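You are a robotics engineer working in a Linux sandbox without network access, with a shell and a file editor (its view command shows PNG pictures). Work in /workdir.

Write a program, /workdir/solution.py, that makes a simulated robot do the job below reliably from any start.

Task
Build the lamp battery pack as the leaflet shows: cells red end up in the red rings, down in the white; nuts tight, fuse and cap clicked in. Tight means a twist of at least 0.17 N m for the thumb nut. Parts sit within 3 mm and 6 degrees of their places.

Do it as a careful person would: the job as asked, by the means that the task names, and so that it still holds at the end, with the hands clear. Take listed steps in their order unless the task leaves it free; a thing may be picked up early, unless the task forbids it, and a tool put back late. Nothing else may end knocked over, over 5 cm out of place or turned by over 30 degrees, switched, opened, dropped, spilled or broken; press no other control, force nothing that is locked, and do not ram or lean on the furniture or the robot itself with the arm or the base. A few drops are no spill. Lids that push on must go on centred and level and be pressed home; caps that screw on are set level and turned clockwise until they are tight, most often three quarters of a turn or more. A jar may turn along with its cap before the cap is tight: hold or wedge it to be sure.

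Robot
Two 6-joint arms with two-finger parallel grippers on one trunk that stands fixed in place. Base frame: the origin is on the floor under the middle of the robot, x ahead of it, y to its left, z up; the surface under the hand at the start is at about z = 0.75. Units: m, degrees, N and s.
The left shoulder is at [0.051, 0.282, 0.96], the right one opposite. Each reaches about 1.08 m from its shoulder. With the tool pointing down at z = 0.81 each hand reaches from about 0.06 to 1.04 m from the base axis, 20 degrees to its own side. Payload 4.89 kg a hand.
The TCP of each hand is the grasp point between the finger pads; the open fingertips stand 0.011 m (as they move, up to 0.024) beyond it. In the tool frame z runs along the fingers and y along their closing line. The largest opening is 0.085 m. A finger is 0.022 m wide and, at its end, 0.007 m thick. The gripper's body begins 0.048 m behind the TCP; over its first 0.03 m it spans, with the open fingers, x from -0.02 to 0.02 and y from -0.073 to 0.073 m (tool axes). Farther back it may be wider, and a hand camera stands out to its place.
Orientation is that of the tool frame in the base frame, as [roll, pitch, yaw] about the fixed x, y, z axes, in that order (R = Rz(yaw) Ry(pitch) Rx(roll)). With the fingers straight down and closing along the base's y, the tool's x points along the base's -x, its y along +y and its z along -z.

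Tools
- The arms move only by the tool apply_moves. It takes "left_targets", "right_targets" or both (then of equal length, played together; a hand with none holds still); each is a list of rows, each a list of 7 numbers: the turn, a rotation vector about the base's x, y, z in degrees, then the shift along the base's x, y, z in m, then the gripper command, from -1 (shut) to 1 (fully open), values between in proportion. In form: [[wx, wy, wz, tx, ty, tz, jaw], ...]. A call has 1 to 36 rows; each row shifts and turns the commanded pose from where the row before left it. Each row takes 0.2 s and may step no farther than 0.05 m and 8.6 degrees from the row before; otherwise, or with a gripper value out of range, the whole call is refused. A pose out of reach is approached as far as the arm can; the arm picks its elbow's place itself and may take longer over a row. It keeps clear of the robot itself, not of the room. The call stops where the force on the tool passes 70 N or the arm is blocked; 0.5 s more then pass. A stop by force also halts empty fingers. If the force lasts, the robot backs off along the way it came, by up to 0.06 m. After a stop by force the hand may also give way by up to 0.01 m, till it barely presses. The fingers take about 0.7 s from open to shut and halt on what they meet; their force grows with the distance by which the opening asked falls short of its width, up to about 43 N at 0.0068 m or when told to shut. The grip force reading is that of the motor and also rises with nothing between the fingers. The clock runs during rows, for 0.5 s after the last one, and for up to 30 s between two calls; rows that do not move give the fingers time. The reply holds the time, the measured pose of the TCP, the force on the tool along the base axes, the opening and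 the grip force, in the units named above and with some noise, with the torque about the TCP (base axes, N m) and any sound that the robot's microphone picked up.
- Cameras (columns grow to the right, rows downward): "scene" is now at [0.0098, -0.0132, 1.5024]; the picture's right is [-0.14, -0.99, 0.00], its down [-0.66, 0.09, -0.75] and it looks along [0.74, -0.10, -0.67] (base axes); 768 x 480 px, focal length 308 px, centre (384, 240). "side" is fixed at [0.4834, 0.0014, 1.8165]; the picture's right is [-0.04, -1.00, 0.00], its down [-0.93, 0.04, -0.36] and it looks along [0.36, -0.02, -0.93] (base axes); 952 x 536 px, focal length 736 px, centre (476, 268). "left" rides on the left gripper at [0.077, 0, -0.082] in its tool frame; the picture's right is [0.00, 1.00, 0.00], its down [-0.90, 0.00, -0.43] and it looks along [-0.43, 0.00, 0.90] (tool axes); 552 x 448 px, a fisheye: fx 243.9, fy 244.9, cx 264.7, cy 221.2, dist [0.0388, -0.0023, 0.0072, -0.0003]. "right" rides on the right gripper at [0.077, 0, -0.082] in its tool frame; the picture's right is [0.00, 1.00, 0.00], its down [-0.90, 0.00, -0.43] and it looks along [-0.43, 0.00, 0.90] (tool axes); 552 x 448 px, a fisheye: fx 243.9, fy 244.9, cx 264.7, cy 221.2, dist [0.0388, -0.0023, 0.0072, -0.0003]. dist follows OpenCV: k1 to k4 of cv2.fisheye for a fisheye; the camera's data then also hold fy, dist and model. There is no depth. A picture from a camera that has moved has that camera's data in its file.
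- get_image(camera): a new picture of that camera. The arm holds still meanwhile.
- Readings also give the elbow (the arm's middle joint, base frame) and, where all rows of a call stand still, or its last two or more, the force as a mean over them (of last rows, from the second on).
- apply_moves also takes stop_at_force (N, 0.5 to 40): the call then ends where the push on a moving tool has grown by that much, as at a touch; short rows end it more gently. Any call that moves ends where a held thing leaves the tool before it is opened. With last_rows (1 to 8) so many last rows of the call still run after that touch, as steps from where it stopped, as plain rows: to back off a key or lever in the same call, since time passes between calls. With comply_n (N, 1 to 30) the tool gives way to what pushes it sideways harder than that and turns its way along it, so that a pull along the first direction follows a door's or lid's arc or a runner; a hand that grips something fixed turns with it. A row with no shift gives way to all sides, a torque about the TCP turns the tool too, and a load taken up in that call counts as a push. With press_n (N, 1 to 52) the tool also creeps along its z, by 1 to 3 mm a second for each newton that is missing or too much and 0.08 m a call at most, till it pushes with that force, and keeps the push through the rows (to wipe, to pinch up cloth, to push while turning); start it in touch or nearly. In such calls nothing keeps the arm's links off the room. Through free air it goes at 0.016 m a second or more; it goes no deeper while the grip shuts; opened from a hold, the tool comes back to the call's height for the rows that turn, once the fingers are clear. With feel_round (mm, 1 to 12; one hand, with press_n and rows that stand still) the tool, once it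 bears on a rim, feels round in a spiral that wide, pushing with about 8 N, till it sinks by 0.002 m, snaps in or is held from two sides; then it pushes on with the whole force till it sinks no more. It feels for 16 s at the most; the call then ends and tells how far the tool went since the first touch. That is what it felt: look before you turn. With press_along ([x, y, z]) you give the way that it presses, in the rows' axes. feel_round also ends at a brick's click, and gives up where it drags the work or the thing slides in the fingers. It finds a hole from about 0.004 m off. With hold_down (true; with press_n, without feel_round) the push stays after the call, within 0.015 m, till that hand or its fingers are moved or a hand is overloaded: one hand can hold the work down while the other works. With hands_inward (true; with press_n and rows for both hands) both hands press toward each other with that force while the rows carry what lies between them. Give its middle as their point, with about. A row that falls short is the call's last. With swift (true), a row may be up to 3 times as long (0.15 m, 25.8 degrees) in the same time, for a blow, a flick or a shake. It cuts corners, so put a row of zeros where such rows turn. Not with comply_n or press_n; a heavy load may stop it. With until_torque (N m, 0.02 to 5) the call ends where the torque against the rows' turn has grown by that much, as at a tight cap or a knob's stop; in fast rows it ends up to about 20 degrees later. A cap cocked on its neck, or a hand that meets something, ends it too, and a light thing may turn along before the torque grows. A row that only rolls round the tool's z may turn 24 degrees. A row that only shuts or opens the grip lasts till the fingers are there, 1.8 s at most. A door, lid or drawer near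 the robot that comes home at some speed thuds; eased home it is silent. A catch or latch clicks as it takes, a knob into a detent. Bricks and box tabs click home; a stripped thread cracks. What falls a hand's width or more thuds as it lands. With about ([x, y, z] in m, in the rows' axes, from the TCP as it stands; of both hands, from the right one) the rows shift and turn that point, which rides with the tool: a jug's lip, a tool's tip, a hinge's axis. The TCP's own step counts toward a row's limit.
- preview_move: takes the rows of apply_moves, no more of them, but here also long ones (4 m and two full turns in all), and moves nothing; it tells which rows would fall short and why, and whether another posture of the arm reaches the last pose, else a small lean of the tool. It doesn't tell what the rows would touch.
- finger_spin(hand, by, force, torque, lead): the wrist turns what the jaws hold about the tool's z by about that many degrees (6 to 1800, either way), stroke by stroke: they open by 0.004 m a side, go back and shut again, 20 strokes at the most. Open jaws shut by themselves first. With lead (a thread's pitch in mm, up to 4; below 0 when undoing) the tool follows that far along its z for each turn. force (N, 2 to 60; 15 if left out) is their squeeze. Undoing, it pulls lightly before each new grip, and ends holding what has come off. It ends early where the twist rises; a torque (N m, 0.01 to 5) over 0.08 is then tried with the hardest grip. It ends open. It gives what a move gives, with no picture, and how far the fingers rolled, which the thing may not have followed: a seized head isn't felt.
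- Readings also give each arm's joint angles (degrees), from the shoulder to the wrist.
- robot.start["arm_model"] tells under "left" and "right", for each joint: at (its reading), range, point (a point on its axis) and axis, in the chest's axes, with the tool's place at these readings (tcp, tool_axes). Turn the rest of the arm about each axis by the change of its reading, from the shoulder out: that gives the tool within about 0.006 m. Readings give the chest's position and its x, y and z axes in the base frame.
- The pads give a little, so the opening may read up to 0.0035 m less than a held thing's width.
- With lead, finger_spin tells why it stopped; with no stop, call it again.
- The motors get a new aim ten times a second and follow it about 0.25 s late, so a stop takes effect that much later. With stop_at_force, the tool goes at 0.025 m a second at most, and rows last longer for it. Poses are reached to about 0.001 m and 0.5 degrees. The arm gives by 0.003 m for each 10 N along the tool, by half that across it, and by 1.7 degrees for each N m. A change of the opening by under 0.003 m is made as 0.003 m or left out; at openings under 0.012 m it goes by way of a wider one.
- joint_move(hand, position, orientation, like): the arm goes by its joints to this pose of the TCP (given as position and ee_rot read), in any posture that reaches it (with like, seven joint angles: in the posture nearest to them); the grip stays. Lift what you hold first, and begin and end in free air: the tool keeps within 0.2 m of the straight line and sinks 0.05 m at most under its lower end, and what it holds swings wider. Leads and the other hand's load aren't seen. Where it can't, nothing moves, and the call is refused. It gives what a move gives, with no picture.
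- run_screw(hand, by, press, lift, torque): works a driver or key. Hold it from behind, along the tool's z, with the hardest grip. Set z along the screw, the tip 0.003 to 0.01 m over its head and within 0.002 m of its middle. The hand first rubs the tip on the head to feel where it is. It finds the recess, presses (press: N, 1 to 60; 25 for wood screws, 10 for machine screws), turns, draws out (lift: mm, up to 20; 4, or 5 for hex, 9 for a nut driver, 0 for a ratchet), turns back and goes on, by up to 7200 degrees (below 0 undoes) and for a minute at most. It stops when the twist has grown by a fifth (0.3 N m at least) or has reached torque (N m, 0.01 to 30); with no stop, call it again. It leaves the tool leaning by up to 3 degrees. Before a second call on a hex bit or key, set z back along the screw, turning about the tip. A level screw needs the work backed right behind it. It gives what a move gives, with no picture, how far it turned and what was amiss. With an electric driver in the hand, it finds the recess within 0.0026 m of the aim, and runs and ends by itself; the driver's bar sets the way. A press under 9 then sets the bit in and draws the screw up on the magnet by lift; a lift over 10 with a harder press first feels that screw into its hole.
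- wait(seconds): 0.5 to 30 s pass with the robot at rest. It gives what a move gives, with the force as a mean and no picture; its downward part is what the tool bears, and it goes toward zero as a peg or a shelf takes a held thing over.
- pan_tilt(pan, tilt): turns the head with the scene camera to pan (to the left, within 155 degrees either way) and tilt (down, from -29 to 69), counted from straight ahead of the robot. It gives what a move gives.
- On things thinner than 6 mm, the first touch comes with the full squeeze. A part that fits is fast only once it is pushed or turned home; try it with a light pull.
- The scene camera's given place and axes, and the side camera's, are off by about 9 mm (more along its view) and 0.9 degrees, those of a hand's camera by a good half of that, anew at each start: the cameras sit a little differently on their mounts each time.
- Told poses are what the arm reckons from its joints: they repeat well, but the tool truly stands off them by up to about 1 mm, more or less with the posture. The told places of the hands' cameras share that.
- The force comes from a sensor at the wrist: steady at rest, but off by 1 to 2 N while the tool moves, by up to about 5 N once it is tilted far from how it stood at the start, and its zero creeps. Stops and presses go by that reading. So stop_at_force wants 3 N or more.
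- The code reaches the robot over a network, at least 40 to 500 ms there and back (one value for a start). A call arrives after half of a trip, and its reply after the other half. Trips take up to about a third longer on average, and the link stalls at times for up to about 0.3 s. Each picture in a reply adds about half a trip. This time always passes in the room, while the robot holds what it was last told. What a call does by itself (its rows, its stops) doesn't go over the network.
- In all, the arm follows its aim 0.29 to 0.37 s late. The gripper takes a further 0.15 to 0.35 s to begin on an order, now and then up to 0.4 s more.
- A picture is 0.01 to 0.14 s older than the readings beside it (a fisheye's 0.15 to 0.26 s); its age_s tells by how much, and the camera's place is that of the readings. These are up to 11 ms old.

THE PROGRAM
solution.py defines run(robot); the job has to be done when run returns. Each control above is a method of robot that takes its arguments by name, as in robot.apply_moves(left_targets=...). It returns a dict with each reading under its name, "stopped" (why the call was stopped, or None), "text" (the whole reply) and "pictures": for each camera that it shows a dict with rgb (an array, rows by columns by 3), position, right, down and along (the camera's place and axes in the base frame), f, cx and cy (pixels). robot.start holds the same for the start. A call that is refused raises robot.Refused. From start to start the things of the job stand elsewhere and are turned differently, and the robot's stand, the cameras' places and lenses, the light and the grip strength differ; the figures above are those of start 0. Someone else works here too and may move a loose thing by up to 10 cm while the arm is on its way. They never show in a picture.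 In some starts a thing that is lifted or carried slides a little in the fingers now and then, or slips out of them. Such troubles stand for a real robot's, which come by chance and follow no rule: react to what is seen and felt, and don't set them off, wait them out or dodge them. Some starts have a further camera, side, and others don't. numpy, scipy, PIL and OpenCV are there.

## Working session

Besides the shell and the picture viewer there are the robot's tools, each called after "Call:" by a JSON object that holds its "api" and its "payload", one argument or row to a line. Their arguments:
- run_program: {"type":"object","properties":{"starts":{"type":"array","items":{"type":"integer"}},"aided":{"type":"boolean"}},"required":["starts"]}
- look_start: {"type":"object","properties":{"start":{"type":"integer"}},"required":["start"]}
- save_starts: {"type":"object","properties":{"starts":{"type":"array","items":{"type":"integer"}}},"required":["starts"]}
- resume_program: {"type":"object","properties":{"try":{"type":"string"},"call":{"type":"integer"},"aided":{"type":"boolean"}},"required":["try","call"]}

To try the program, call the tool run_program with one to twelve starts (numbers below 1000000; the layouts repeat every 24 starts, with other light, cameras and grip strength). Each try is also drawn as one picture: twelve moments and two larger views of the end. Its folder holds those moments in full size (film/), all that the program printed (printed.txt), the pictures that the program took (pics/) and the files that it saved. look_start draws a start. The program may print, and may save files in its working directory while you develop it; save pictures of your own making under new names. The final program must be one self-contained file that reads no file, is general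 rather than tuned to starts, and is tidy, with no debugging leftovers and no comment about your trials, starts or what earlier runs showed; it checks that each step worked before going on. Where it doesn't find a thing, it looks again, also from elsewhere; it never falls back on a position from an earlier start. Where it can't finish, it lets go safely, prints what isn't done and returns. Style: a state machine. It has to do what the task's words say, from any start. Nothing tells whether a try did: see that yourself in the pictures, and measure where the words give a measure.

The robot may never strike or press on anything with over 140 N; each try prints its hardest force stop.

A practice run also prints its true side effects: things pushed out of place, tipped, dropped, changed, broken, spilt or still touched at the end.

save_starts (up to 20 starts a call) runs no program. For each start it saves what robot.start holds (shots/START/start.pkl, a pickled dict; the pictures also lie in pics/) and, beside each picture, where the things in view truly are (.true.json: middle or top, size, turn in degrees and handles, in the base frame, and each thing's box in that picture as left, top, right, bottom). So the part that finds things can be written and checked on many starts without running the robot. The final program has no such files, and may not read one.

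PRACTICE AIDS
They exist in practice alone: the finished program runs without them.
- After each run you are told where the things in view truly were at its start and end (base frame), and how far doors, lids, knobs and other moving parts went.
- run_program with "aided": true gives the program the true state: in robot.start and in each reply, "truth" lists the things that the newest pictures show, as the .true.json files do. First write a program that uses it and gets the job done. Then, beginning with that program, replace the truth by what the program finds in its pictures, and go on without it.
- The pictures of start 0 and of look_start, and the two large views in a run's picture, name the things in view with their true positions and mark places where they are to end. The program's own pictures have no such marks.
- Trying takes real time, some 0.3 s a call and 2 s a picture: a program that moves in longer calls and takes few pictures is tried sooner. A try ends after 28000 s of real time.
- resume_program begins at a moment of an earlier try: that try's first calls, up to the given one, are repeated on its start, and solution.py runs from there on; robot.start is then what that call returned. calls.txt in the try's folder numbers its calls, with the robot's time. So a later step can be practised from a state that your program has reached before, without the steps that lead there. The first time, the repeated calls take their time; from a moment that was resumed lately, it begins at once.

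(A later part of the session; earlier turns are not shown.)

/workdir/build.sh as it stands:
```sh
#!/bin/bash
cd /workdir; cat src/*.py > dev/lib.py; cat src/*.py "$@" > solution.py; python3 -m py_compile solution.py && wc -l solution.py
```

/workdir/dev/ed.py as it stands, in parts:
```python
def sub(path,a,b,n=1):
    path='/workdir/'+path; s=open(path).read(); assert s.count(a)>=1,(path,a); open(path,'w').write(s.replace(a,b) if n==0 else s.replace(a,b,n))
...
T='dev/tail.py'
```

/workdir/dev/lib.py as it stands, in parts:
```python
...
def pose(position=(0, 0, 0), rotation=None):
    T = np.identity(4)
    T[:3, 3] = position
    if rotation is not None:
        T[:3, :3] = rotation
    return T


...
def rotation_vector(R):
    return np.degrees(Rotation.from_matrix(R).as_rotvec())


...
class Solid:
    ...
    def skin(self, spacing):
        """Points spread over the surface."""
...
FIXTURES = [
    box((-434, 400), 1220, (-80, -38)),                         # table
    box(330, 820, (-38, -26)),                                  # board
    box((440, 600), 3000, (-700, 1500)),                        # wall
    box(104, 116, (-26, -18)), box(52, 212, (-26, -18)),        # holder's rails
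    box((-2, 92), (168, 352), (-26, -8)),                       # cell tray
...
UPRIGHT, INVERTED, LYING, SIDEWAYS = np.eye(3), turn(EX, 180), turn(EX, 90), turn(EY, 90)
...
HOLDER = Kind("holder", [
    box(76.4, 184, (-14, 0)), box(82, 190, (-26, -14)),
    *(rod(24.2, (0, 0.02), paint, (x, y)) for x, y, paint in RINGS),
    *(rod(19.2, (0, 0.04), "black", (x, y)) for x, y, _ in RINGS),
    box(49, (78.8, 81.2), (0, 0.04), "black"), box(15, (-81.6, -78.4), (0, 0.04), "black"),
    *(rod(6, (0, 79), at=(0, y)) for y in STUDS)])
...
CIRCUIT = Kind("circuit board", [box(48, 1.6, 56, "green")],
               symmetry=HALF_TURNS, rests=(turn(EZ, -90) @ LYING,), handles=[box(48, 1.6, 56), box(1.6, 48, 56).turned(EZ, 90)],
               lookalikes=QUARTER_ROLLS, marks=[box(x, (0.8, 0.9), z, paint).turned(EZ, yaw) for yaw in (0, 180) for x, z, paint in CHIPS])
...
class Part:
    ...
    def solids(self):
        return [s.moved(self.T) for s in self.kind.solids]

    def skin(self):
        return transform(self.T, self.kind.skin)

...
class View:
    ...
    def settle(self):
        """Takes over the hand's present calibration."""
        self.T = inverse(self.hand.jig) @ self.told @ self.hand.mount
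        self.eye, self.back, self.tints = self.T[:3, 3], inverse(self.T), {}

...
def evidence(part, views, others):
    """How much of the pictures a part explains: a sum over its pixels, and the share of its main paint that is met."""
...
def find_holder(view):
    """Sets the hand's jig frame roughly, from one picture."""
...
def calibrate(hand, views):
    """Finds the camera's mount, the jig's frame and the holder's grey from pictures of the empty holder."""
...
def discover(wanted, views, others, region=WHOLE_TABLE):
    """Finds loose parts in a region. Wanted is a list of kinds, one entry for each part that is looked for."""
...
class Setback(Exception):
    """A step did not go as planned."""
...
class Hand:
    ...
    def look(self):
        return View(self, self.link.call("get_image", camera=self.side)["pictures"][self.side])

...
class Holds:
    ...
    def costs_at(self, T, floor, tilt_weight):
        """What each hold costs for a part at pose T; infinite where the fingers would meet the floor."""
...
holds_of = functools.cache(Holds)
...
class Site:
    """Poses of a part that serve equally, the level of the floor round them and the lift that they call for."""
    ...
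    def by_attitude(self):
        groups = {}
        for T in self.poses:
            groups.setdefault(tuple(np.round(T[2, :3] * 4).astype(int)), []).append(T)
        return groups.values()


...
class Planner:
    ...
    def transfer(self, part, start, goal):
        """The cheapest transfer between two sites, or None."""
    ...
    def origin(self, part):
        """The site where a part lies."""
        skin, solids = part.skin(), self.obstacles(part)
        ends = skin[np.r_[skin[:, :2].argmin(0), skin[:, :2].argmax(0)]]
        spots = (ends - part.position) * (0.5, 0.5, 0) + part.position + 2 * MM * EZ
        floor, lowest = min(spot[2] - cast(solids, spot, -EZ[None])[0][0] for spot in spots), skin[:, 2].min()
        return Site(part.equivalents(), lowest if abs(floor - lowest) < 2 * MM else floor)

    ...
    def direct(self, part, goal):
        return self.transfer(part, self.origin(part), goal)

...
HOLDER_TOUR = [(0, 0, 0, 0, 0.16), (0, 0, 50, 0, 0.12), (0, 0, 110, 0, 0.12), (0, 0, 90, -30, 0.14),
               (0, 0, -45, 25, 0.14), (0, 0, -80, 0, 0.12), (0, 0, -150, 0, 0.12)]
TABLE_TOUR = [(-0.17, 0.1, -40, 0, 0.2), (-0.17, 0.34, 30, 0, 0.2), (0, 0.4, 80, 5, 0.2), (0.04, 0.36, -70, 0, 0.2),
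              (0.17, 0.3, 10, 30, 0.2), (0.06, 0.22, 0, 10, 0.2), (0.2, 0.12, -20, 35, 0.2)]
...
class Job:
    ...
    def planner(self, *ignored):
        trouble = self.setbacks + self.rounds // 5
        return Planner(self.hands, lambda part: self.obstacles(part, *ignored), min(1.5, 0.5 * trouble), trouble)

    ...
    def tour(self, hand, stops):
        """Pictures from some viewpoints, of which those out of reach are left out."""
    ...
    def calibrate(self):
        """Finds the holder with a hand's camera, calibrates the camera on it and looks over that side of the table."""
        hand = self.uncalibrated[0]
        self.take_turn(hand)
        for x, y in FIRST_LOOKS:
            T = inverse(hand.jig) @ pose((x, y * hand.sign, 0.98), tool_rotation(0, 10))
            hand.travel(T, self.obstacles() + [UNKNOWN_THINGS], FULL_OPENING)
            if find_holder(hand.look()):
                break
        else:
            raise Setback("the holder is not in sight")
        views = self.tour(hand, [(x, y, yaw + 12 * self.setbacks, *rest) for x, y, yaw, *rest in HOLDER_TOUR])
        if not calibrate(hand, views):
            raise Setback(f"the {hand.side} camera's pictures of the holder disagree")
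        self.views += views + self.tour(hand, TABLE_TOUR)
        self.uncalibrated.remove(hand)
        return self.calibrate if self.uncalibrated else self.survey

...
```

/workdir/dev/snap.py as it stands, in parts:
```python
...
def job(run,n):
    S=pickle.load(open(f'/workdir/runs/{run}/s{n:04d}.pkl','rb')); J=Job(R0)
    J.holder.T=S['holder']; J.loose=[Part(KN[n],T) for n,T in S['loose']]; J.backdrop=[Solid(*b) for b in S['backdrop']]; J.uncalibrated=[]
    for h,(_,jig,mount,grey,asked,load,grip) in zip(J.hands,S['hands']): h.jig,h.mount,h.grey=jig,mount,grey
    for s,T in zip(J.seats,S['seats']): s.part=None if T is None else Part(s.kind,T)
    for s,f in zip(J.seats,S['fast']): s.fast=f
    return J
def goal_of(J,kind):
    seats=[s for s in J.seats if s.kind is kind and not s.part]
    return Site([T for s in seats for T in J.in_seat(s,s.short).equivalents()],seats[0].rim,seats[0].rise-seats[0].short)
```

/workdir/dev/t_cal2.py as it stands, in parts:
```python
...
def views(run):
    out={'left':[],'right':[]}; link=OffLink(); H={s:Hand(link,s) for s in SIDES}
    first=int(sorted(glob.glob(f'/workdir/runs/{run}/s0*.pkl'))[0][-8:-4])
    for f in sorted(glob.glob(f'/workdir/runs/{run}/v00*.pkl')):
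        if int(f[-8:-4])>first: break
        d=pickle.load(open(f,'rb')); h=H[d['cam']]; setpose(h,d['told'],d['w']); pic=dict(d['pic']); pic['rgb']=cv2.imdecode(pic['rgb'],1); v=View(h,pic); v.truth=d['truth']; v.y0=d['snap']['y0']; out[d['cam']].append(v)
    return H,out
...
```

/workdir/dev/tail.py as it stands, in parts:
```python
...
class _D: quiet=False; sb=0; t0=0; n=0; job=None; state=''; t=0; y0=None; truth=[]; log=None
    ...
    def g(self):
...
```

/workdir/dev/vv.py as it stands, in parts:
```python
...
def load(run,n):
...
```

```bash
cd /workdir && cat src/60_plan.py dev/tail.py dev/snap.py dev/ed.py
```

```text
# --------------------------------------------------------------------------- planning

TIP_MARGIN, STEEPEST_TILT = 1.2 * MM, 62
HOVER = 0.045
EDGE_INSET = 6 * MM   # how far the middle of an overhanging part stays back from the edge


class Holds:
    """All the ways to pinch a kind of part: the tool's poses in the part's frame, and what each costs."""

    def __init__(self, kind):
        tilts = np.arange(-45, 31, 7.5) if kind.wide else np.arange(-180, 180, 7.5)
        batches = [self.batch(kind, handle, tilt) for handle in kind.handles for tilt in tilts]
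        self.rotations, self.widths, self.corners = (np.array([b[k] for b in batches]) for k in range(3))
        self.places, self.costs = (np.concatenate([b[k] for b in batches]) for k in (3, 4))
        self.turn = np.repeat(np.arange(len(batches)), [len(b[4]) for b in batches])
        self.family = 1000 * self.turn + np.round(self.places[:, 2] / min(6 * MM, kind.radius / 6)).astype(int)

    @staticmethod
    def batch(kind, handle, tilt):
        """The holds with one orientation of the tool, the pads shifted over the handle."""
        R, span, width = tool_rotation(0, tilt), 0 if handle.round else handle.half[0], 2 * handle.half[1]
        step = max(0.6 * MM, handle.half[2] / 22)
        across, along = (np.arange(step / 2 - h, h + 1e-9, step) if h else np.zeros(1) for h in (span, handle.half[2]))
        x, _, z = (np.array([(u, 0, v) for u in across for v in along]) @ R).T
        xs = np.arange(-(n := int((x.max() + PAD_HALF_WIDTH) / (1.5 * MM))), n + 1) * 1.5 * MM
        zs = np.arange(z.min(), z.max() + 0.012, step)
        beside, behind = xs[:, None] - x, zs[:, None] - z
        within_x, within_z = 1.0 * (np.abs(beside) < PAD_HALF_WIDTH), 1.0 * ((behind > 0) & (behind < 0.036))
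        count = within_x @ within_z.T + 1e-9
        contact = count * step if handle.round else np.sqrt(2 * count) * step
        off_centre, depth = np.abs((beside * within_x) @ within_z.T) / count, within_x @ (behind * within_z).T / count
        cost = 3 * ramp(contact, 0.02, 0) + 4 * ramp(contact, 0.008, 0.004) + 60 * off_centre + 50 * np.abs(depth - 0.01)
        i, j = np.nonzero(contact > 3.5 * MM)
        R, reach = handle.T[:3, :3] @ R, fingertip_reach(width)
        places = handle.T[:3, 3] + np.outer(xs[i], R[:, 0]) + np.outer(zs[j] - reach, R[:, 2])
        corners = np.array([(a * PAD_HALF_WIDTH, b * (width / 2 + 0.012), reach) for a in (1, -1) for b in (1, -1)]) @ R.T
        floor = handle.bounds[0][2] + TIP_MARGIN if kind.wide else -1
        free = places[:, 2] + corners[:, 2].min() > floor
        return R, width, corners, places[free], cost[i, j][free]

    def costs_at(self, T, floor, tilt_weight):
        """What each hold costs for a part at pose T; infinite where the fingers would meet the floor."""
        up = T[2, :3]
        tilts = np.degrees(np.arccos(np.clip(-self.rotations[:, :, 2] @ up, -1, 1)))
        costs = np.where(tilts < STEEPEST_TILT, tilt_weight * (tilts / 45) ** 2, np.inf)[self.turn]
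        lowest = T[2, 3] + self.places @ up + (self.corners @ up).min(1)[self.turn]
        return np.where(lowest > floor + TIP_MARGIN, costs, np.inf)


holds_of = functools.cache(Holds)


@dataclass
class Site:
    """Poses of a part that serve equally, the level of the floor round them and the lift that they call for."""
    poses: list
    floor: float
    rise: float = HOVER

    def by_attitude(self):
        groups = {}
        for T in self.poses:
            groups.setdefault(tuple(np.round(T[2, :3] * 4).astype(int)), []).append(T)
        return groups.values()


@dataclass
class Transfer:
    """One hand takes a part from its start to its goal, a seat or a resting place."""
    cost: float
    hand: Hand
    part: Part
    start: np.ndarray
    goal: np.ndarray
    hold: np.ndarray    # the tool's pose in the part's frame
    width: float
    drags: bool = False     # the part is not pinched but slid along the ground

    @property
    def opening(self):
        return opening_for(self.width)


def opening_for(width):
    """The opening with which the fingers go round a thing of this width."""
    return max(width + 0.01, 0.014) if width else 0.0


def differ(A, B):
    """Whether a move from one pose to the other is worth making."""
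    distance, angle = mismatch(A, B)
    return distance > 0.015 or angle > 12


def stance(hand, tools, width, solids, rise=HOVER):
    """The cost and the index of the best of some tool poses for a pinch; the cost is infinite if none will do."""
    ranked, best = [], (np.inf, None)
    for k, T in enumerate(tools):
        q = hand.joints(T)
        if q is not None and hand.joints(shifted(T, rise * EZ - 4 * MM * hand.homeward(T[:3, 3]))) is not None:
            ranked.append((0.4 * (q[5] / 170) ** 2 + 0.3 * ramp(q[2], 35, 12), k))
    for cost, k in sorted(ranked):
        if cost >= best[0]:
            break
        room = hand.room(tools[k], opening_for(width), solids)
        if room >= 0 and (room := min(room, hand.room(tools[k], width, solids))) >= 0:
            best = min(best, (cost + 0.6 * ramp(room, 4 * MM, 0), k))
    return best


class Planner:
    """Finds transfers among the given obstacles. Chance varies its choices after a setback."""

    def __init__(self, hands, obstacles, chance=0.0, seed=0):
        self.hands, self.obstacles, self.chance = hands, obstacles, chance
        self.random = np.random.default_rng(seed)

    def transfer(self, part, start, goal):
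        """The cheapest transfer between two sites, or None."""
        holds, solids = holds_of(part.kind), self.obstacles(part)
        whims = self.chance * self.random.random(len(holds.rotations))[holds.turn]
        options, best = [], None
        for starts in start.by_attitude():
            picking = holds.costs + whims + holds.costs_at(starts[0], start.floor, 0.4)
            for goals in goal.by_attitude() if np.isfinite(picking).any() else ():
                costs = picking + holds.costs_at(goals[0], goal.floor, 1.0)
                usable = np.flatnonzero(np.isfinite(costs))
                usable = usable[np.argsort(costs[usable])]
                firsts = usable[np.unique(holds.family[usable], return_index=True)[1]]
                options += [(costs[k], k, starts, goals) for k in firsts]
        for cost, k, starts, goals in sorted(options, key=lambda option: option[0]):
            hold, width = pose(holds.places[k], holds.rotations[holds.turn[k]]), holds.widths[holds.turn[k]]
            for hand in self.hands:
                total, chosen = cost, []
                for poses, rise in ((starts, start.rise), (goals, goal.rise)):
                    if total < (best.cost - 0.05 if best else np.inf):
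                        extra, index = stance(hand, [T @ hold for T in poses], width, solids, rise)
                        total += extra
                        chosen += [poses[index]] if index is not None else []
                if len(chosen) == 2 and (best is None or total < best.cost):
                    best = Transfer(total, hand, part, *chosen, hold, width)
        return best

    def origin(self, part):
        """The site where a part lies."""
        skin, solids = part.skin(), self.obstacles(part)
        ends = skin[np.r_[skin[:, :2].argmin(0), skin[:, :2].argmax(0)]]
        spots = (ends - part.position) * (0.5, 0.5, 0) + part.position + 2 * MM * EZ
        floor, lowest = min(spot[2] - cast(solids, spot, -EZ[None])[0][0] for spot in spots), skin[:, 2].min()
        return Site(part.equivalents(), lowest if abs(floor - lowest) < 2 * MM else floor)

    def resting_places(self, part):
        """Sites on the free table in front of the board, one for each attitude in which the part rests.

        The circuit board is laid over the board's edge instead, where it can be pinched aslant.
        """
        kind, edge, solids = part.kind, FIXTURES[1].bounds[0][0], self.obstacles(part)[2:]
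        middle = np.mean([hand.shoulder for hand in self.hands], 0)[1]
        rows = [(edge - max(0.075, kind.radius + 0.02) - x, TABLE_LEVEL) for x in (0, 0.04)]
        rows, turns = ([(edge + EDGE_INSET, BOARD_LEVEL)], [UPRIGHT]) if kind is CIRCUIT else (rows, ALL_TURNS)

        def merit(spot):
            whim = 0.02 * self.chance * self.random.random()
            return clearance(spot[None], solids, 0.07 + kind.radius) - 0.05 * abs(spot[1] - middle) + 0.02 * spot[0] + whim

        spot = max((np.array([x, middle + y, z]) for x, z in rows for y in np.arange(-0.2, 0.21, 0.04)), key=merit)
        for attitude in kind.rests:
            place = spot - EZ * (kind.skin @ attitude[2]).min()
            yield Site([pose(place, R @ attitude) for R in turns], TABLE_LEVEL)

    def widened(self, part, site):
        """A site together with all that the part's symmetry adds to it."""
        poses = {}
        for T in site.poses:
            poses.update({np.round(S[:3, :3] + 2, 2).tobytes(): S for S in Part(part.kind, T).equivalents()})
        return Site(list(poses.values()), site.floor)

    def direct(self, part, goal):
        return self.transfer(part, self.origin(part), goal)

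    def roundabout(self, part, goal):
        """The first leg of the cheapest way to a goal that leads over a resting place, or None."""
        origin, legs = self.origin(part), []
        for rest in self.resting_places(part):
            anyhow = self.widened(part, rest)
            second = self.transfer(part, anyhow, goal)
            if second:
                first, toll = self.transfer(part, origin, self.widened(part, Site([second.start], rest.floor))), 0
                if first is None and np.linalg.norm((part.position - rest.poses[0][:3, 3])[:2]) > 0.03:
                    first, toll = self.transfer(part, origin, anyhow), 3
                if first and differ(first.start, first.goal):
                    first.cost += second.cost + toll + 1.5 * (first.goal[2, 2] < -0.9)
                    legs.append(first)
        return min(legs, key=lambda leg: leg.cost, default=None)

    def aside(self, part):
        """A transfer to a resting place, or None."""
        legs = [self.direct(part, self.widened(part, rest)) for rest in self.resting_places(part)]
        return min(filter(None, legs), key=lambda leg: leg.cost, default=None)

    def drag(self, part, ends):
        """A transfer along the ground to the first end that can be reached with the fingertips on the part's top; or None."""
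        kind, solids, top = part.kind, self.obstacles(part), np.r_[part.position[:2], part.skin()[:, 2].max()]
        tightest = min(0, clearance(part.skin() + MM * EZ, solids)) - MM
        width = 0.016 if kind is CIRCUIT and part.lean < 3 else 0.0   # parted fingertips can turn it
        opening = opening_for(width)
        tools = [pose(top - fingertip_reach(opening) * R[:, 2], R)
                 for R in (tool_rotation(heading(part.axis) + yaw, tilt) for tilt in (0, 15) for yaw in range(0, 360, 30))
                 if not width or R[2, 2] < -0.99 and abs(R[:, 1] @ part.axis) < 0.1]
        for end in ends:
            path = [shifted(T, MM * EZ) for T in [part.T] + between(part.T, end, 8 * MM)]
            if all(clearance(transform(T, kind.skin), solids) >= tightest for T in path):
                for hold, hand in itertools.product(inverse(part.T) @ tools, self.hands):
                    if all(stance(hand, [T @ hold], opening, solids)[1] is not None for T in path):
                        return Transfer(0, hand, part, part.T, end, hold, width, drags=True)
        return None

    def over_edge(self, part, goal):
        """A drag that leaves the top end of the flat circuit board over the front edge of what it lies on; or None."""
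        ground = FIXTURES[1] if part.position[2] > BOARD_LEVEL - 3 * MM else FIXTURES[0]
        R = turn(EZ, 180 - heading(part.axis)) @ part.T[:3, :3]
        ends = (pose((ground.bounds[0][0] + EDGE_INSET, part.position[1] + aside, part.position[2]), R)
                for aside in sorted(np.arange(-0.3, 0.31, 0.02), key=abs))
        return self.drag(part, (T for T in ends if differ(T, part.T) and abs(T[1, 3]) < ground.half[1] - 0.04
                                and self.transfer(part, Site(Part(part.kind, T).equivalents(), ground.bounds[0][2]), goal)))

    def into_the_open(self, part):
        """A drag to a place with more room round it, or None."""
        skin, solids = part.skin(), self.obstacles(part)[2:]

        def merit(way):
            off_edge = np.abs(np.abs(part.position + way)[:2] - FIXTURES[1].half[:2]).min() - part.kind.radius
            whim = 0.01 * self.chance * self.random.random()
            return min(clearance(skin + way, solids, 0.04), 0.03 + off_edge) - 0.1 * (np.linalg.norm(way) + way[0]) + whim

        ways = [level(yaw) * length for yaw in range(0, 360, 30) for length in (0.025, 0.05, 0.08)]
        return self.drag(part, (shifted(part.T, way) for way in sorted(ways, key=merit, reverse=True)))


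# ---------------- development hooks (not part of the final program)
import os, pickle, time, traceback, re
_KN={k.name:k for k in KINDS+(HOLDER,)}
_TN={CELL:'battery cell',CIRCUIT:'circuit board',PLATE:'contact plate',COVER:'pack cover',FUSE:'plug fuse',NUT:'thumb nut',CAP:'socket cap',HOLDER:'cell holder'}
_MAXSB,_MAXT=14,3000
class _D: quiet=False; sb=0; t0=0; n=0; job=None; state=''; t=0; y0=None; truth=[]; log=None
np.set_printoptions(precision=1,suppress=True,linewidth=200)
def _w(*a): print(*a,file=_D.log,flush=True)
def _mid(p):
    k=p.kind.skin; return transform(p.T,(k.min(0)+k.max(0))/2)
def _err(p):
    L=[t for t in _D.truth if t['name']==_TN[p.kind]]
    if not L or _D.y0 is None: return ''
    c=[np.array(t['centre'])-[0.84,_D.y0,0.788] for t in L]; k=int(np.argmin([np.linalg.norm(x-_mid(p)) for x in c]))
    return f"err {(_mid(p)-c[k])*1e3} truetilt {L[k]['tilt']} yaw {L[k]['yaw']}"
def _snap(J):
    return dict(hands=[(h.side,h.jig,h.mount,h.grey,h.asked,None if h.load is None else J.loose.index(h.load),h.grip) for h in J.hands],holder=J.holder.T,loose=[(p.kind.name,p.T) for p in J.loose],
      seats=[None if s.part is None else s.part.T for s in J.seats],fast=[s.fast for s in J.seats],backdrop=[(s.T,s.half,s.round,s.paint) for s in J.backdrop],state=_D.state,n=_D.n,y0=_D.y0,
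      part=J.loose.index(J.transfer.part) if J.transfer and J.transfer.part in J.loose else None)
def _restore(J,S):
    J.holder.T=S['holder']; J.loose=[Part(_KN[n],T) for n,T in S['loose']]; J.backdrop=[Solid(*b) for b in S['backdrop']]; J.uncalibrated=[]
    for h,(_,jig,mount,grey,asked,load,grip) in zip(J.hands,S['hands']):
        h.jig,h.mount,h.grey,h.asked,h.grip=jig,mount,grey,asked,grip; h.load=None if load is None else J.loose[load]
    for s,T in zip(J.seats,S['seats']): s.part=None if T is None else Part(s.kind,T)
    for s,f in zip(J.seats,S.get('fast',[])): s.fast=f
_call=Link.call
def _logged(self,control,**k):
    _D.n+=1
    try: r=_call(self,control,**k)
    except Setback as e: _w(_D.n,control,'REFUSED',e); raise
    if r.get('truth') is not None and control=='get_image': _D.truth=r['truth']
    if control=='get_image': _D.pic=r['pictures'][k['camera']]; return r
    _D.t=r.get('time_s',_D.t); side=k.get('hand') or [x for x in k if x.endswith('_targets')][0][:-8]; h=[h for h in _D.job.hands if h.side==side][0]
    opts={a.replace('stop_at_force','sf'):b for a,b in k.items() if not a.endswith('_targets') and a!='press_along'}
    if control=='finger_spin': _w('stopped:',r['stopped'],'keys',{a:b for a,b in r.items() if not re.match(r'(time_s|left_|right_|chest|head|elbow|truth|text|pictures)',a)},'torque',h.reading('torque'))
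    extra=[re.sub(r'stopped in row (\d+) \(\w+ hand\): the force on the tool changed.*',r'TOUCH \1',l).replace(' tool went since the first touch','').replace('; the commanded pose is now the measured one','')[:150] for l in r['text'].split('\n') if not re.match(r"(time_s|left_|right_|chest|head|elbow|truth)",l) and l.strip() and "joints allow" not in l]
    _w(f"  {_D.n} t{_D.t:.0f} {side[0]} rows{len(k.get(side+'_targets',[]))}",opts or '',h.T[:3,3]*1e3,'F',np.array(h.reading('wrist_force')),f"w{h.opening*1e3:.1f}",(f"h{_D.job.height*1e3:.1f}" if _D.state=='insert' else ''),extra or '')
    return r
Link.call=_logged
_look=Hand.look
def _looked(self):
    v=_look(self); pic=dict(_D.pic); pic['rgb']=cv2.imencode('.png',pic['rgb'])[1]
    pickle.dump(dict(pic=pic,told=v.tool,w=v.opening,cam=self.side,snap=_snap(_D.job),truth=_D.truth),open(f'v{_D.n:04d}.pkl','wb')); _w(f'  {_D.n} look'); return v
Hand.look=_looked
_fit=fit
def fit(part,*a,**k):
    T=part.T; m=_fit(part,*a,**k)
    if _D.state not in('survey','search','calibrate') and not _D.quiet: _w(f'      fit {part.kind.name} met {m:.2f}',part.position*1e3,'moved',(part.position-T[:3,3])*1e3,rotation_vector(part.T[:3,:3]@T[:3,:3].T),_err(part))
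    return m
_track=track
def track(part,view,others,*a,**k):
    _D.quiet=True; T=_track(part,view,others,*a,**k); q=Part(part.kind,T); m=_fit(Part(part.kind,T),[view],others,0.01,0.01,(2,)); _D.quiet=False
    _w(f'      track {part.kind.name} met {m:.2f}',q.position*1e3,'moved',(q.position-part.position)*1e3,rotation_vector(T[:3,:3]@part.T[:3,:3].T),_err(q)); return T
def _wrap(name):
    f=getattr(Job,name)
    def g(self):
        _D.state=name; t=time.process_time()
        if name=='choose': pickle.dump(_snap(self),open(f's{_D.n:04d}.pkl','wb'))
        _w(f'== {name} at call {_D.n} t{_D.t:.0f}')
        try: nxt=f(self)
        except Setback as e:
            _w('!! SETBACK',e); _D.sb+=1
            if _D.sb>_MAXSB: raise RuntimeError('dev: too many setbacks')
            raise
        if _D.t-_D.t0>_MAXT: raise RuntimeError('dev: too long')
        if name=='choose' and nxt.__name__=='approach':
            t=self.transfer; _w(f'   PLAN {t.part.kind.name} {t.hand.side}',t.start[:3,3]*1e3,'->',t.goal[:3,3]*1e3,'seat' if self.seat else 'DRAG' if t.drags else 'rest',f'cost {t.cost:.1f} tilts',[round(angle_between((T@t.hold)[:3,2],-EZ)) for T in (t.start,t.goal)],'camera',round(heading((t.goal@t.hold)[:3,0])),'hold',t.hold[:3,3]*1e3)
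        if name in('survey','search'): _w('   missing',[k.name for k in self.missing])
        return nxt
    g.__name__=name; setattr(Job,name,g)
for _n in 'calibrate survey search choose approach grasp carry set_down insert release press tighten verify recover finish stow inspect drag'.split():
    if hasattr(Job,_n): _wrap(_n)
_DROP={CIRCUIT:0.7,PLATE:0.4,COVER:0.4,CAP:0.6,FUSE:0.3,NUT:0.25,CELL:0.08}
_travel=Hand.travel
def _dropping(self,T,solids,opening=None):
    k=self.load.kind if self.load else None
    if _D.state=='carry' and _D.rng.random()<_DROP.get(k,0):
        _DROP[k]=0; way=self.route(self.T,T,self.opening,solids,transform(self.grip,k.skin)); n=int(len(way)*_D.rng.random()**2)
        if n: self.go(way[:n])
        _w('EXP drop',k.name,self.load.position*1e3); self.set_opening(self.pinched+0.006); self.follow([],rest=3); self.set_opening(0); self.check_load()
    return _travel(self,T,solids,opening)
Hand.travel=_dropping
def run(robot):
    _D.rng=np.random.default_rng(int(np.sum(robot.start['pictures']['left']['rgb'],dtype=np.int64)))
    _D.log=open('dev.log','w'); J=_D.job=Job(robot)
    P=[t for t in robot.start.get('truth',[]) if t['name']=='contact plate']
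    if P: _D.y0=P[0]['centre'][1]+0.22
    if robot.start['time_s']>5:
        S=pickle.load(open(open('/workdir/dev/resume.txt').read().strip(),'rb')); _restore(J,S); _D.n=S['n']; _D.t=_D.t0=robot.start['time_s']; _D.y0=S['y0']; Job.calibrate=Job.choose
    if os.path.exists('/workdir/dev/exp.py'): exec(open('/workdir/dev/exp.py').read(),globals())
    try: J.run()
    except Exception: _w(traceback.format_exc()); print(traceback.format_exc()[-300:])
    _w('cpu',time.process_time())
from off import *
KN={k.name:k for k in KINDS+(HOLDER,)}
class R0:
    start={'chest position':[0,0,0.96],'left_gripper_width':0.085,'right_gripper_width':0.085}
def job(run,n):
    S=pickle.load(open(f'/workdir/runs/{run}/s{n:04d}.pkl','rb')); J=Job(R0)
    J.holder.T=S['holder']; J.loose=[Part(KN[n],T) for n,T in S['loose']]; J.backdrop=[Solid(*b) for b in S['backdrop']]; J.uncalibrated=[]
    for h,(_,jig,mount,grey,asked,load,grip) in zip(J.hands,S['hands']): h.jig,h.mount,h.grey=jig,mount,grey
    for s,T in zip(J.seats,S['seats']): s.part=None if T is None else Part(s.kind,T)
    for s,f in zip(J.seats,S['fast']): s.fast=f
    return J
def goal_of(J,kind):
    seats=[s for s in J.seats if s.kind is kind and not s.part]
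    return Site([T for s in seats for T in J.in_seat(s,s.short).equivalents()],seats[0].rim,seats[0].rise-seats[0].short)
def sub(path,a,b,n=1):
    path='/workdir/'+path; s=open(path).read(); assert s.count(a)>=1,(path,a); open(path,'w').write(s.replace(a,b) if n==0 else s.replace(a,b,n))
G,K,A,C,V,F,H,P,J=['src/%s.py'%n for n in '10_geometry 20_kit 30_arm 40_camera 45_vision 47_find 50_hand 60_plan 70_job'.split()]
T='dev/tail.py'
```

```bash
cd /workdir && cat dev/t_cal2.py; cat dev/plans.sh; cat dev/t_srch.py; cat dev/vv.py; cat dev/off.py; ls runs | tail -15
```

```text
from vv import *
import glob,lib
def views(run):
    out={'left':[],'right':[]}; link=OffLink(); H={s:Hand(link,s) for s in SIDES}
    first=int(sorted(glob.glob(f'/workdir/runs/{run}/s0*.pkl'))[0][-8:-4])
    for f in sorted(glob.glob(f'/workdir/runs/{run}/v00*.pkl')):
        if int(f[-8:-4])>first: break
        d=pickle.load(open(f,'rb')); h=H[d['cam']]; setpose(h,d['told'],d['w']); pic=dict(d['pic']); pic['rgb']=cv2.imdecode(pic['rgb'],1); v=View(h,pic); v.truth=d['truth']; v.y0=d['snap']['y0']; out[d['cam']].append(v)
    return H,out
if __name__=='__main__':
  for run in sys.argv[1:]:
    H,W=views(run); line=[]
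    for side,V in W.items():
        h=H[side]
        for use in (V[1:8],V[:8],V):
            h.jig=pose((0.8,0,0.788)); h.mount=pose(); h.grey=np.full(3,110.)
            for v in V: v.settle()
            find_holder(V[0])
            for v in V: v.settle()
            ok=calibrate(h,use); line.append(f"{side[0]} n{len(use)} {'' if ok else 'FAIL'} yaw {rotation_vector(h.jig[:3,:3])[2]:+.2f} {np.round((h.jig[:3,3]-(0.84,V[0].y0,0.788))*1e3,1)}")
    print(run[4:],*line,sep=' | ',flush=True)
#!/bin/bash
# plans.sh run [from-call] [to-call]: plans, searches and setbacks
awk -v a=${2:-0} -v b=${3:-99999} '/^== /{c=$5; st=$2; if(st=="search"&&c>=a&&c<=b)print c, "search"} (/PLAN|SETBACK|missing \[.+\]|DRAG|EXP/)&&c>=a&&c<=b{print c, $0} (st=="approach"||st=="grasp")&&/ fit /&&c>=a&&c<=b&&ENVIRON["V"]{print "    ",$0}' runs/$1/dev.log | sed -e 's/  */ /g' -e 's/\[ /[/g' -e "s/'//g" -e 's/\.[0-9]\([] ]\)/\1/g' | cut -c1-170
"""t_srch.py run nth... : redo the nth search of a run from its recorded pictures"""
from vv import *
import re
def searches(run):
    st=None; out=[]
    for l in open(f'/workdir/runs/{run}/dev.log'):
        if l.startswith('== '):
            st=l.split()[1]
            if st=='search': out.append([])
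        m=re.match(r'  (\d+) look',l)
        if m and st=='search': out[-1].append(int(m[1]))
    return out
def redo(run,ns):
    V=[load(run,n) for n in ns]; v=V[-1]; known=[p.kind for p in v.loose+v.fitted]
    miss=[k for k in KINDS for _ in range(k.count-known.count(k))]; t=time.time()
    F=discover(miss,V,v.others())
    print(run,ns[0],[k.name for k in miss],'%.0fs'%(time.time()-t),[(p.kind.name,p.position*1e3,p.axis,round(p.lean),round(fit(Part(p.kind,p.T),V,v.others(),.1,.1,(2,)),2)) for p in F],flush=True)
    return V,F
if __name__=='__main__':
    run=sys.argv[1]; S=searches(run)
    for k in map(int,sys.argv[2:]) if sys.argv[2:] else range(len(S)): redo(run,S[k])
"""vv.py run kindname call...  : overlay of a part as believed at that look"""
from off import *
KN={k.name:k for k in KINDS+(HOLDER,)}
def load(run,n):
    d=pickle.load(open(f'/workdir/runs/{run}/v{n:04d}.pkl','rb')); S=d['snap']; link=OffLink(); H={s:Hand(link,s) for s in SIDES}
    loose=[Part(KN[k],T) for k,T in S['loose']]; seats=[s for st in leaflet_steps() for s in st]
    fitted=[Part(s.kind,T) for s,T in zip(seats,S['seats']) if T is not None]
    for side,jig,mount,grey,asked,ld,grip in S['hands']:
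        h=H[side]; h.jig,h.mount,h.grey,h.grip=jig,mount,grey,grip; h.load=None if ld is None else loose[ld]
    h=H[d['cam']]; setpose(h,d['told'],d['w']); pic=dict(d['pic']); pic['rgb']=cv2.imdecode(pic['rgb'],1); v=View(h,pic)
    v.holder=Part(HOLDER,S['holder']); v.loose,v.fitted,v.truth,v.y0=loose,fitted,d['truth'],S['y0']; v.part=None if S['part'] is None else loose[S['part']]; v.state=S['state']
    v.others=lambda *but: FIXTURES+[Solid(*b) for b in S['backdrop']]+[s for p in [v.holder]+loose+fitted if p not in but for s in p.solids()]
    return v
def pick(v,name):
    if name=='holder': return v.holder
    if v.part is not None and name in v.part.kind.name: return v.part
    c=[p for p in v.fitted[::-1]+v.loose if name in p.kind.name]; return c[0]
if __name__=='__main__':
    run,name=sys.argv[1:3]; ims=[]
    for n in sys.argv[3:]:
        v=load(run,int(n))
        if name=='raw': ims.append(v.rgb); continue
        p=pick(v,name); im=overlay(p,v,v.others(p),r=None,scale=4); im=cv2.resize(im,(500,500),interpolation=cv2.INTER_AREA); ims.append(im)
    rows=[np.hstack(ims[i:i+3]+[np.zeros_like(ims[0])]*(3-len(ims[i:i+3]))*(len(ims)>3)) for i in range(0,len(ims),3)]
    cv2.imwrite('/tmp/vv.png',np.vstack(rows)[...,::-1])
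import sys,time,pickle; sys.path[:0]=['/workdir','/workdir/dev']
from lib import *
from mont import mont
np.set_printoptions(precision=2,suppress=True,linewidth=170)
class OffLink:
    def __init__(s): s.readings={'chest position':[0,0,0.96],'left_gripper_width':0.085,'right_gripper_width':0.085}
def setpose(h,told,w):
    h.link.readings[h.side+'_position']=told[:3,3]; h.link.readings[h.side+'_ee_rot']=Rotation.from_matrix(told[:3,:3]).as_euler('xyz',True); h.link.readings[h.side+'_gripper_width']=w
def views_of(L):
    link=OffLink(); hands={s:Hand(link,s) for s in SIDES}; V=[]
    for l in L:
        h=hands[l['cam']]
        if 'told' in l: setpose(h,l['told'],l['w'])
        else: setpose(h,l['T'][h.side],l['w'][h.side])
        v=View(h,l['pic']); v.tag=l['tag']; V.append(v)
    return hands,V
def overlay(part,view,others=(),reach=2,r=None,scale=4,at=None):
    t=Trace(part,view,others,reach); c=view.project(part.position if at is None else transform(part.T,at))
    r=r or int(part.kind.radius/np.linalg.norm(part.position-view.eye)*245+8); x,y=np.round(c).astype(int)
    im=cv2.getRectSubPix(view.rgb,(2*r+1,2*r+1),(float(x),float(y))); im=cv2.resize(im,(scale*(2*r+1),)*2,interpolation=cv2.INTER_CUBIC)
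    for P,col in ((view.project(transform(part.T,t.points)),(0,0,255)),(t.seen,(255,0,255))):
        for p in P: cv2.circle(im,tuple(np.round(((p-[x-r,y-r]+0.5)*scale-0.5)).astype(int).tolist()),1,col,-1)
    return im
def truthT(t,y0): return np.array(t['centre'])-[0.84,y0,0.788]
015_start7
015_start9
016_start0
017_start10
017_start12
017_start13
017_start15
017_start2
017_start21
017_start23
017_start3
017_start4
017_start5
017_start6
017_start8
```

```bash
cd /workdir/dev && export OMP_NUM_THREADS=1 OPENBLAS_NUM_THREADS=1 && cat > t_tmp.py <<'E'
from t_cal2 import *
import lib
_adj=lib.adjust
def adj(*a):
    m=_adj(*a); adj.m=m; return m
lib.adjust=adj
for run in sys.argv[1:]:
    H,W=views(run); line=[]
    for side,V in W.items():
        h=H[side]
        for use in (V[1:8],V):
            h.jig=pose((0.8,0,0.788)); h.mount=pose(); h.grey=np.full(3,110.)
            for v in V: v.settle()
            find_holder(V[0]); rough=h.jig
            for v in V: v.settle()
            t=time.time(); ok=calibrate(h,use); line.append(f"{side[0]} n{len(use)} met {adj.m:.2f} {h.grey.round()} {time.time()-t:.0f}s")
        line.append(f"rough {((rough-h.jig)[:3,3]*1e3).round()} {rotation_vector(rough[:3,:3])[2]:.0f}")
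    print(run[4:],*line,sep=' | ',flush=True)
E
python3 t_tmp.py 017_start{10,12,13,15,2,21} > /tmp/a.txt & python3 t_tmp.py 017_start{23,3,4,5,6,8} > /tmp/b.txt; wait; cat /tmp/a.txt /tmp/b.txt | sed 's/  */ /g'
```

```text
start10 | l n7 met 0.94 [129. 127. 124.] 3s | l n15 met 0.83 [129. 127. 124.] 6s | rough [ 7. -10. 0.] 0 | r n7 met 0.96 [90. 90. 91.] 3s | r n15 met 0.91 [88. 89. 89.] 6s | rough [ 3. -1. -0.] 0
start12 | l n7 met 0.96 [112. 114. 115.] 3s | l n15 met 0.87 [117. 118. 119.] 7s | rough [ 6. -0. -0.] 0 | r n7 met 0.96 [123. 130. 134.] 3s | r n15 met 0.89 [118. 123. 128.] 6s | rough [-4. 2. -0.] 0
start13 | l n7 met 0.94 [125. 122. 122.] 3s | l n15 met 0.88 [121. 118. 119.] 6s | rough [-14. 7. -0.] 0 | r n7 met 0.96 [124. 124. 125.] 3s | r n15 met 0.89 [121. 122. 122.] 7s | rough [1. 7. 0.] 0
start15 | l n7 met 0.96 [118. 117. 123.] 3s | l n15 met 0.90 [118. 117. 122.] 6s | rough [-9. 1. -0.] 0 | r n7 met 0.91 [116. 116. 118.] 3s | r n15 met 0.82 [114. 114. 115.] 7s | rough [ 4. -4. 0.] 0
start2 | l n7 met 0.96 [108. 111. 114.] 3s | l n15 met 0.89 [108. 110. 113.] 7s | rough [-1. 3. -0.] 0 | r n7 met 0.98 [111. 108. 106.] 3s | r n15 met 0.88 [109. 105. 104.] 8s | rough [8. 5. 0.] 0
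start21 | l n7 met 0.97 [129. 131. 133.] 3s | l n15 met 0.90 [132. 134. 136.] 7s | rough [ 0. 9. -0.] 0 | r n7 met 0.97 [104. 102. 101.] 3s | r n15 met 0.91 [102. 99. 100.] 6s | rough [ 2. -1. 0.] 0
start23 | l n7 met 0.94 [128. 124. 127.] 3s | l n15 met 0.84 [127. 124. 127.] 7s | rough [-1. 7. -0.] 0 | r n7 met 0.97 [104. 98. 97.] 3s | r n15 met 0.90 [100. 94. 93.] 6s | rough [ 4. 1. -0.] 0
start3 | l n7 met 0.93 [126. 120. 119.] 3s | l n15 met 0.82 [126. 120. 118.] 7s | rough [4. 0. 0.] 0 | r n7 met 0.97 [127. 117. 114.] 3s | r n15 met 0.90 [122. 113. 109.] 7s | rough [ 4. -3. 0.] 0
start4 | l n7 met 0.97 [119. 117. 117.] 3s | l n15 met 0.90 [123. 120. 120.] 7s | rough [-1. 0. -0.] 0 | r n7 met 0.97 [109. 108. 109.] 4s | r n15 met 0.90 [106. 106. 106.] 7s | rough [ 1. -7. 0.] 0
start5 | l n7 met 0.98 [115. 117. 119.] 3s | l n15 met 0.91 [116. 117. 120.] 6s | rough [-7. -1. 0.] 0 | r n7 met 0.97 [110. 108. 107.] 3s | r n15 met 0.91 [107. 105. 104.] 7s | rough [0. 1. 0.] 0
start6 | l n7 met 0.97 [133. 132. 133.] 3s | l n15 met 0.91 [130. 129. 129.] 7s | rough [ 3. -1. -0.] 0 | r n7 met 0.97 [106. 110. 115.] 3s | r n15 met 0.92 [104. 108. 114.] 8s | rough [-4. -4. 0.] 0
start8 | l n7 met 0.93 [108. 111. 113.] 3s | l n15 met 0.86 [108. 111. 112.] 7s | rough [ 6. 1. -0.] 0 | r n7 met 0.94 [127. 128. 129.] 3s | r n15 met 0.87 [127. 129. 129.] 6s | rough [-1. -5. 0.] 0
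```

```bash
cd /workdir/dev && export OMP_NUM_THREADS=1 OPENBLAS_NUM_THREADS=1 && python3 - <<'E'
from ed import *
sub(J,'''            if find_holder(hand.look()):
                break
        else:
            raise Setback("the holder is not in sight")
        views = self.tour(hand, [(x, y, yaw + 12 * self.setbacks, *rest) for x, y, yaw, *rest in HOLDER_TOUR])
        if not calibrate(hand, views):
            raise Setback(f"the {hand.side} camera's pictures of the holder disagree")
        self.views += views + self.tour(hand, TABLE_TOUR)
''','''            views = [hand.look()]
            if find_holder(views[0]):
                break
        else:
            raise Setback("the holder is not in sight")
        for stops in (HOLDER_TOUR, TABLE_TOUR):
            views += self.tour(hand, [(x, y, yaw + 12 * self.setbacks, *rest) for x, y, yaw, *rest in stops])
            if not calibrate(hand, views):
                raise Setback(f"the {hand.side} camera's pictures of the holder disagree")
        self.views += views
''')
E
cd .. && ./build.sh dev/tail.py && dev/plans.sh 017_start10 200 330; cd dev; cat > t_tmp.py <<'E'
from snap import *
J=job('017_start10',235)
p=[q for q in J.loose if q.kind is CIRCUIT][0]
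print(p.position*1e3,p.T[:3,:3],p.lean, J.holder.position*1e3)
P=J.planner(); o=P.origin(p); print(o.floor, p.skin()[:,2].min())
print([ (q.kind.name,q.position*1e3) for q in J.loose])
print(P.direct(p,goal_of(J,CIRCUIT)))
print([rotation_vector(h.jig[:3,:3]) for h in J.hands],[h.jig[:3,3] for h in J.hands])
E
python3 t_tmp.py
```

```text
2015 solution.py
214 PLAN cell left [75 334 10] -> [21 -36 12] seat cost 1 tilts [30, 30] camera 90 hold [7 0. -31]
235 PLAN circuit board left [-90 202 5] -> [-90 152 5] DRAG cost 0 tilts [0, 0] camera 78 hold [-0 0 -51]
243 search
254 PLAN circuit board left [-89 197 4] -> [-89 147 4] DRAG cost 0 tilts [0, 0] camera -83 hold [-0 -0 -51]
262 search
273 PLAN circuit board left [-89 197 4] -> [-89 147 4] DRAG cost 0 tilts [0, 0] camera -85 hold [-0 -1 -51]
281 search
292 PLAN circuit board left [-89 197 4] -> [-89 147 4] DRAG cost 0 tilts [0, 0] camera -86 hold [-0 -1. -51]
300 search
311 PLAN circuit board left [-89 197 4] -> [0 79 12. ] seat cost 0 tilts [23, 22] camera 180 hold [-19 0. 30]
321 EXP drop circuit board [-89 198 92]
321 !! SETBACK the circuit board has left the left hand
327 search
327 missing [circuit board]
[-90.16 202.1    5.21] [[ 1.    0.   -0.  ]
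 [-0.   -1.   -0.02]
 [-0.    0.02 -1.  ]] 0.9849425252553491 [ 0.39 -0.58 -0.  ]
-0.010000000000017217 -0.02287662001271825
[('cover', array([  25.36, -375.23,   13.3 ])), ('contact plate', array([ -89.57, -220.31,  -12.16])), ('circuit board', array([-90.16, 202.1 ,   5.21])), ('socket cap', array([-89.45, 359.5 ,  -6.77])), ('thumb nut', array([ 175.84, -246.42,  -25.22])), ('fuse', array([-204.64,  216.64,  -33.63])), ('thumb nut', array([-149.04,  -53.15,  -19.19]))]
None
[array([0.  , 0.  , 0.22]), array([ 0.  ,  0.  , -0.28])] [array([ 0.84, -0.06,  0.79]), array([ 0.84, -0.06,  0.79])]
```

```bash
cd /workdir/dev && export OMP_NUM_THREADS=1 OPENBLAS_NUM_THREADS=1 && cat >> t_tmp.py <<'E'
H=holds_of(CIRCUIT); g=goal_of(J,CIRCUIT)
for starts in o.by_attitude():
    pk=H.costs+H.costs_at(starts[0],o.floor,0.4)
    for goals in g.by_attitude():
        c=pk+H.costs_at(goals[0],g.floor,1); print(np.isfinite(pk).sum(),np.isfinite(c).sum(), starts[0][:3,2],goals[0][:3,2])
print(P.transfer(p,Site([T@pose(rotation=INVERTED) for T in o.poses],o.floor),g))
E
python3 t_tmp.py | tail -3; grep -n "fit circuit" ../runs/017_start10/dev.log | head -5;  grep -c . ../runs/017_start10/dev.log; python3 - <<'E'
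import pickle
d=pickle.load(open('/workdir/runs/017_start10/v0238.pkl','rb')) if __import__('os').path.exists('/workdir/runs/017_start10/v0238.pkl') else None
import glob; print(sorted(glob.glob('/workdir/runs/017_start10/v02[3-4]*.pkl')))
E
```

```text
       [ 0.  ,  1.  ,  0.  ,  0.  ],
       [-0.26,  0.  , -0.97,  0.04],
       [ 0.  ,  0.  ,  0.  ,  1.  ]]), width=np.float64(0.0016), drags=False)
415:      fit circuit board met 0.68 [-88.6 201.8   4.5] moved [ 1.6 -0.4 -0.7] [-0.2  0.1 -0.2] err [ 1.4  0.8 -1.5] truetilt 2 yaw -90.0
416:      fit circuit board met 0.62 [-88.7 200.8   5.4] moved [ 1.5 -1.3  0.2] [-2.3  0.3 -0.5] err [ 1.3 -0.2 -0.6] truetilt 2 yaw -90.0
417:      fit circuit board met 0.64 [-88.6 201.4   5.4] moved [ 0.1  0.6 -0. ] [ 1.3 -0.3  0.4] err [ 1.4  0.4 -0.6] truetilt 2 yaw -90.0
418:      fit circuit board met 0.89 [-88.5 201.7   4.5] moved [ 0. -0. -0.] [-0.1 -0.  -0.2] err [ 1.5  0.7 -1.5] truetilt 2 yaw -90.0
445:      fit circuit board met 0.62 [-88.9 197.4   3.8] moved [ 0.4  0.1 -1.1] [ 0.5 -0.1  0. ] err [ 1.1 -0.6 -2.2] truetilt 5 yaw -90.0
1401
['/workdir/runs/017_start10/v0230.pkl', '/workdir/runs/017_start10/v0235.pkl', '/workdir/runs/017_start10/v0237.pkl', '/workdir/runs/017_start10/v0239.pkl', '/workdir/runs/017_start10/v0246.pkl', '/workdir/runs/017_start10/v0248.pkl']
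```

```bash
cd /workdir/dev && export OMP_NUM_THREADS=1 OPENBLAS_NUM_THREADS=1 && cat t_find.py | head -30; cat > t_tmp.py <<'E'
from t_cal2 import *
import lib
_cr=lib.credit
def cr(part,views,others,shift):
    c=_cr(part,views,others,shift); 
    if c>0: print('  ',part.position*1e3,part.axis,round(c),np.round(evidence(part,views,others),2))
    return c
lib.credit=cr
for run in sys.argv[1:]:
    H,W=views(run); A=[]
    for side,V in W.items():
        h=H[side]; find_holder(V[0])
        for v in V: v.settle()
        calibrate(h,V[:8]); calibrate(h,V); A+=V
    F=discover([CIRCUIT],A,FIXTURES+Part(HOLDER,pose()).solids())
    print(run,[(p.position*1e3,p.axis) for p in F])
E
python3 t_tmp.py 017_start10 > /tmp/a.txt & python3 t_tmp.py 017_start12 > /tmp/b.txt; wait; cat /tmp/a.txt /tmp/b.txt
```

```text
from off import *
import lib; lib.DEBUG=len(sys.argv)==2
CAL=pickle.load(open('cal009.pkl','rb'))
NAME={'battery cell':CELL,'circuit board':CIRCUIT,'contact plate':PLATE,'pack cover':COVER,'plug fuse':FUSE,'thumb nut':NUT,'socket cap':CAP}
def mid(p):
    k=p.kind.skin; return transform(p.T,(k.min(0)+k.max(0))/2)
def load(s):
    D=pickle.load(open(f'/workdir/runs/009_start{s}/log.pkl','rb')); hands,V=views_of(D['log'])
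    for h in hands.values(): h.jig,h.mount,h.grey=CAL[s,h.side]
    for v in V: v.settle()
    return D,hands,V
if __name__=='__main__':
  for s in map(int,sys.argv[1:]):
    D,hands,V=load(s); t=time.time()
    others=FIXTURES+Part(HOLDER,pose()).solids()
    lf=find_leaflet(V,others); t1=time.time()
    if lf: others=others+lf.solids()
    found=discover([k for k in KINDS for _ in range(k.count)],V,others)
    msg=[]
    for tr in D['log'][0]['truth']:
        if tr['name'] not in NAME: continue
        c=truthT(tr,D['y0']); P=[p for p in found if p.kind is NAME[tr['name']]]
        if not P: msg.append('MISSING '+tr['name']); continue
        p=min(P,key=lambda p:np.linalg.norm(mid(p)-c)); e=(mid(p)-c)*1e3; tl=angle_between(p.axis,EZ); dt=abs(tl-tr['tilt'])
        if p.kind is NUT: dt=min(dt,abs(180-tl-tr['tilt']))
        if p.kind in (FUSE,COVER,PLATE,CIRCUIT):
            dy=heading(p.T[:3,0])-tr['yaw']; e_=(dy%180-90) if p.kind is not FUSE else (heading(p.axis)-tr['yaw'])%360-180; msg+=[f'{p.kind.name} yaw {e_:.0f}']*int(abs(e_)>2.5)
        if np.abs(e).max()>2.5 or dt>4: msg.append(f"{p.kind.name} {e.round(1)} tilt {tl:.0f}/{tr['tilt']}")
    print(s,len(found),'leaflet',None if lf is None else ((lf.position*1e3).round(),rotation_vector(lf.T[:3,:3]).round(1)),'%.0fs %.0fs'%(t1-t,time.time()-t1),msg,flush=True)
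    pickle.dump([(p.kind.name,p.T) for p in found+([lf] if lf else [])],open(f'found{s}.pkl','wb'))
   [-90.06 201.35   5.43] [-0.   -0.02 -1.  ] 1248 [1763.44    0.55]
   [-90.06 201.35   5.43] [0.   0.02 1.  ] 1426 [1907.53    0.56]
   [-86.43 201.27   9.77] [ 1.  0. -0.] 228 [735.65   0.47]
   [-90.03 200.67   5.26] [ 0.   -0.06 -1.  ] 1097 [1783.33    0.54]
   [-86.43 201.27   9.78] [-1. -0.  0.] 155 [500.42   0.45]
017_start10 [(array([-90.07, 201.35,   5.43]), array([0.  , 0.02, 1.  ]))]
   [-90.05 201.45   5.97] [-0.   -0.01 -1.  ] 1359 [2032.06    0.57]
   [-90.04 201.45   5.96] [0.   0.01 1.  ] 1579 [2253.46    0.59]
   [-86.77 202.31   9.85] [ 1.    0.03 -0.01] 565 [1216.5    0.5]
   [-90.05 201.32   5.88] [-0.   -0.02 -1.  ] 1360 [2048.62    0.57]
   [-86.77 202.31   9.85] [-1.   -0.03  0.01] 429 [923.66   0.49]
017_start12 [(array([-90.03, 201.43,   6.  ]), array([0.  , 0.01, 1.  ]))]
```

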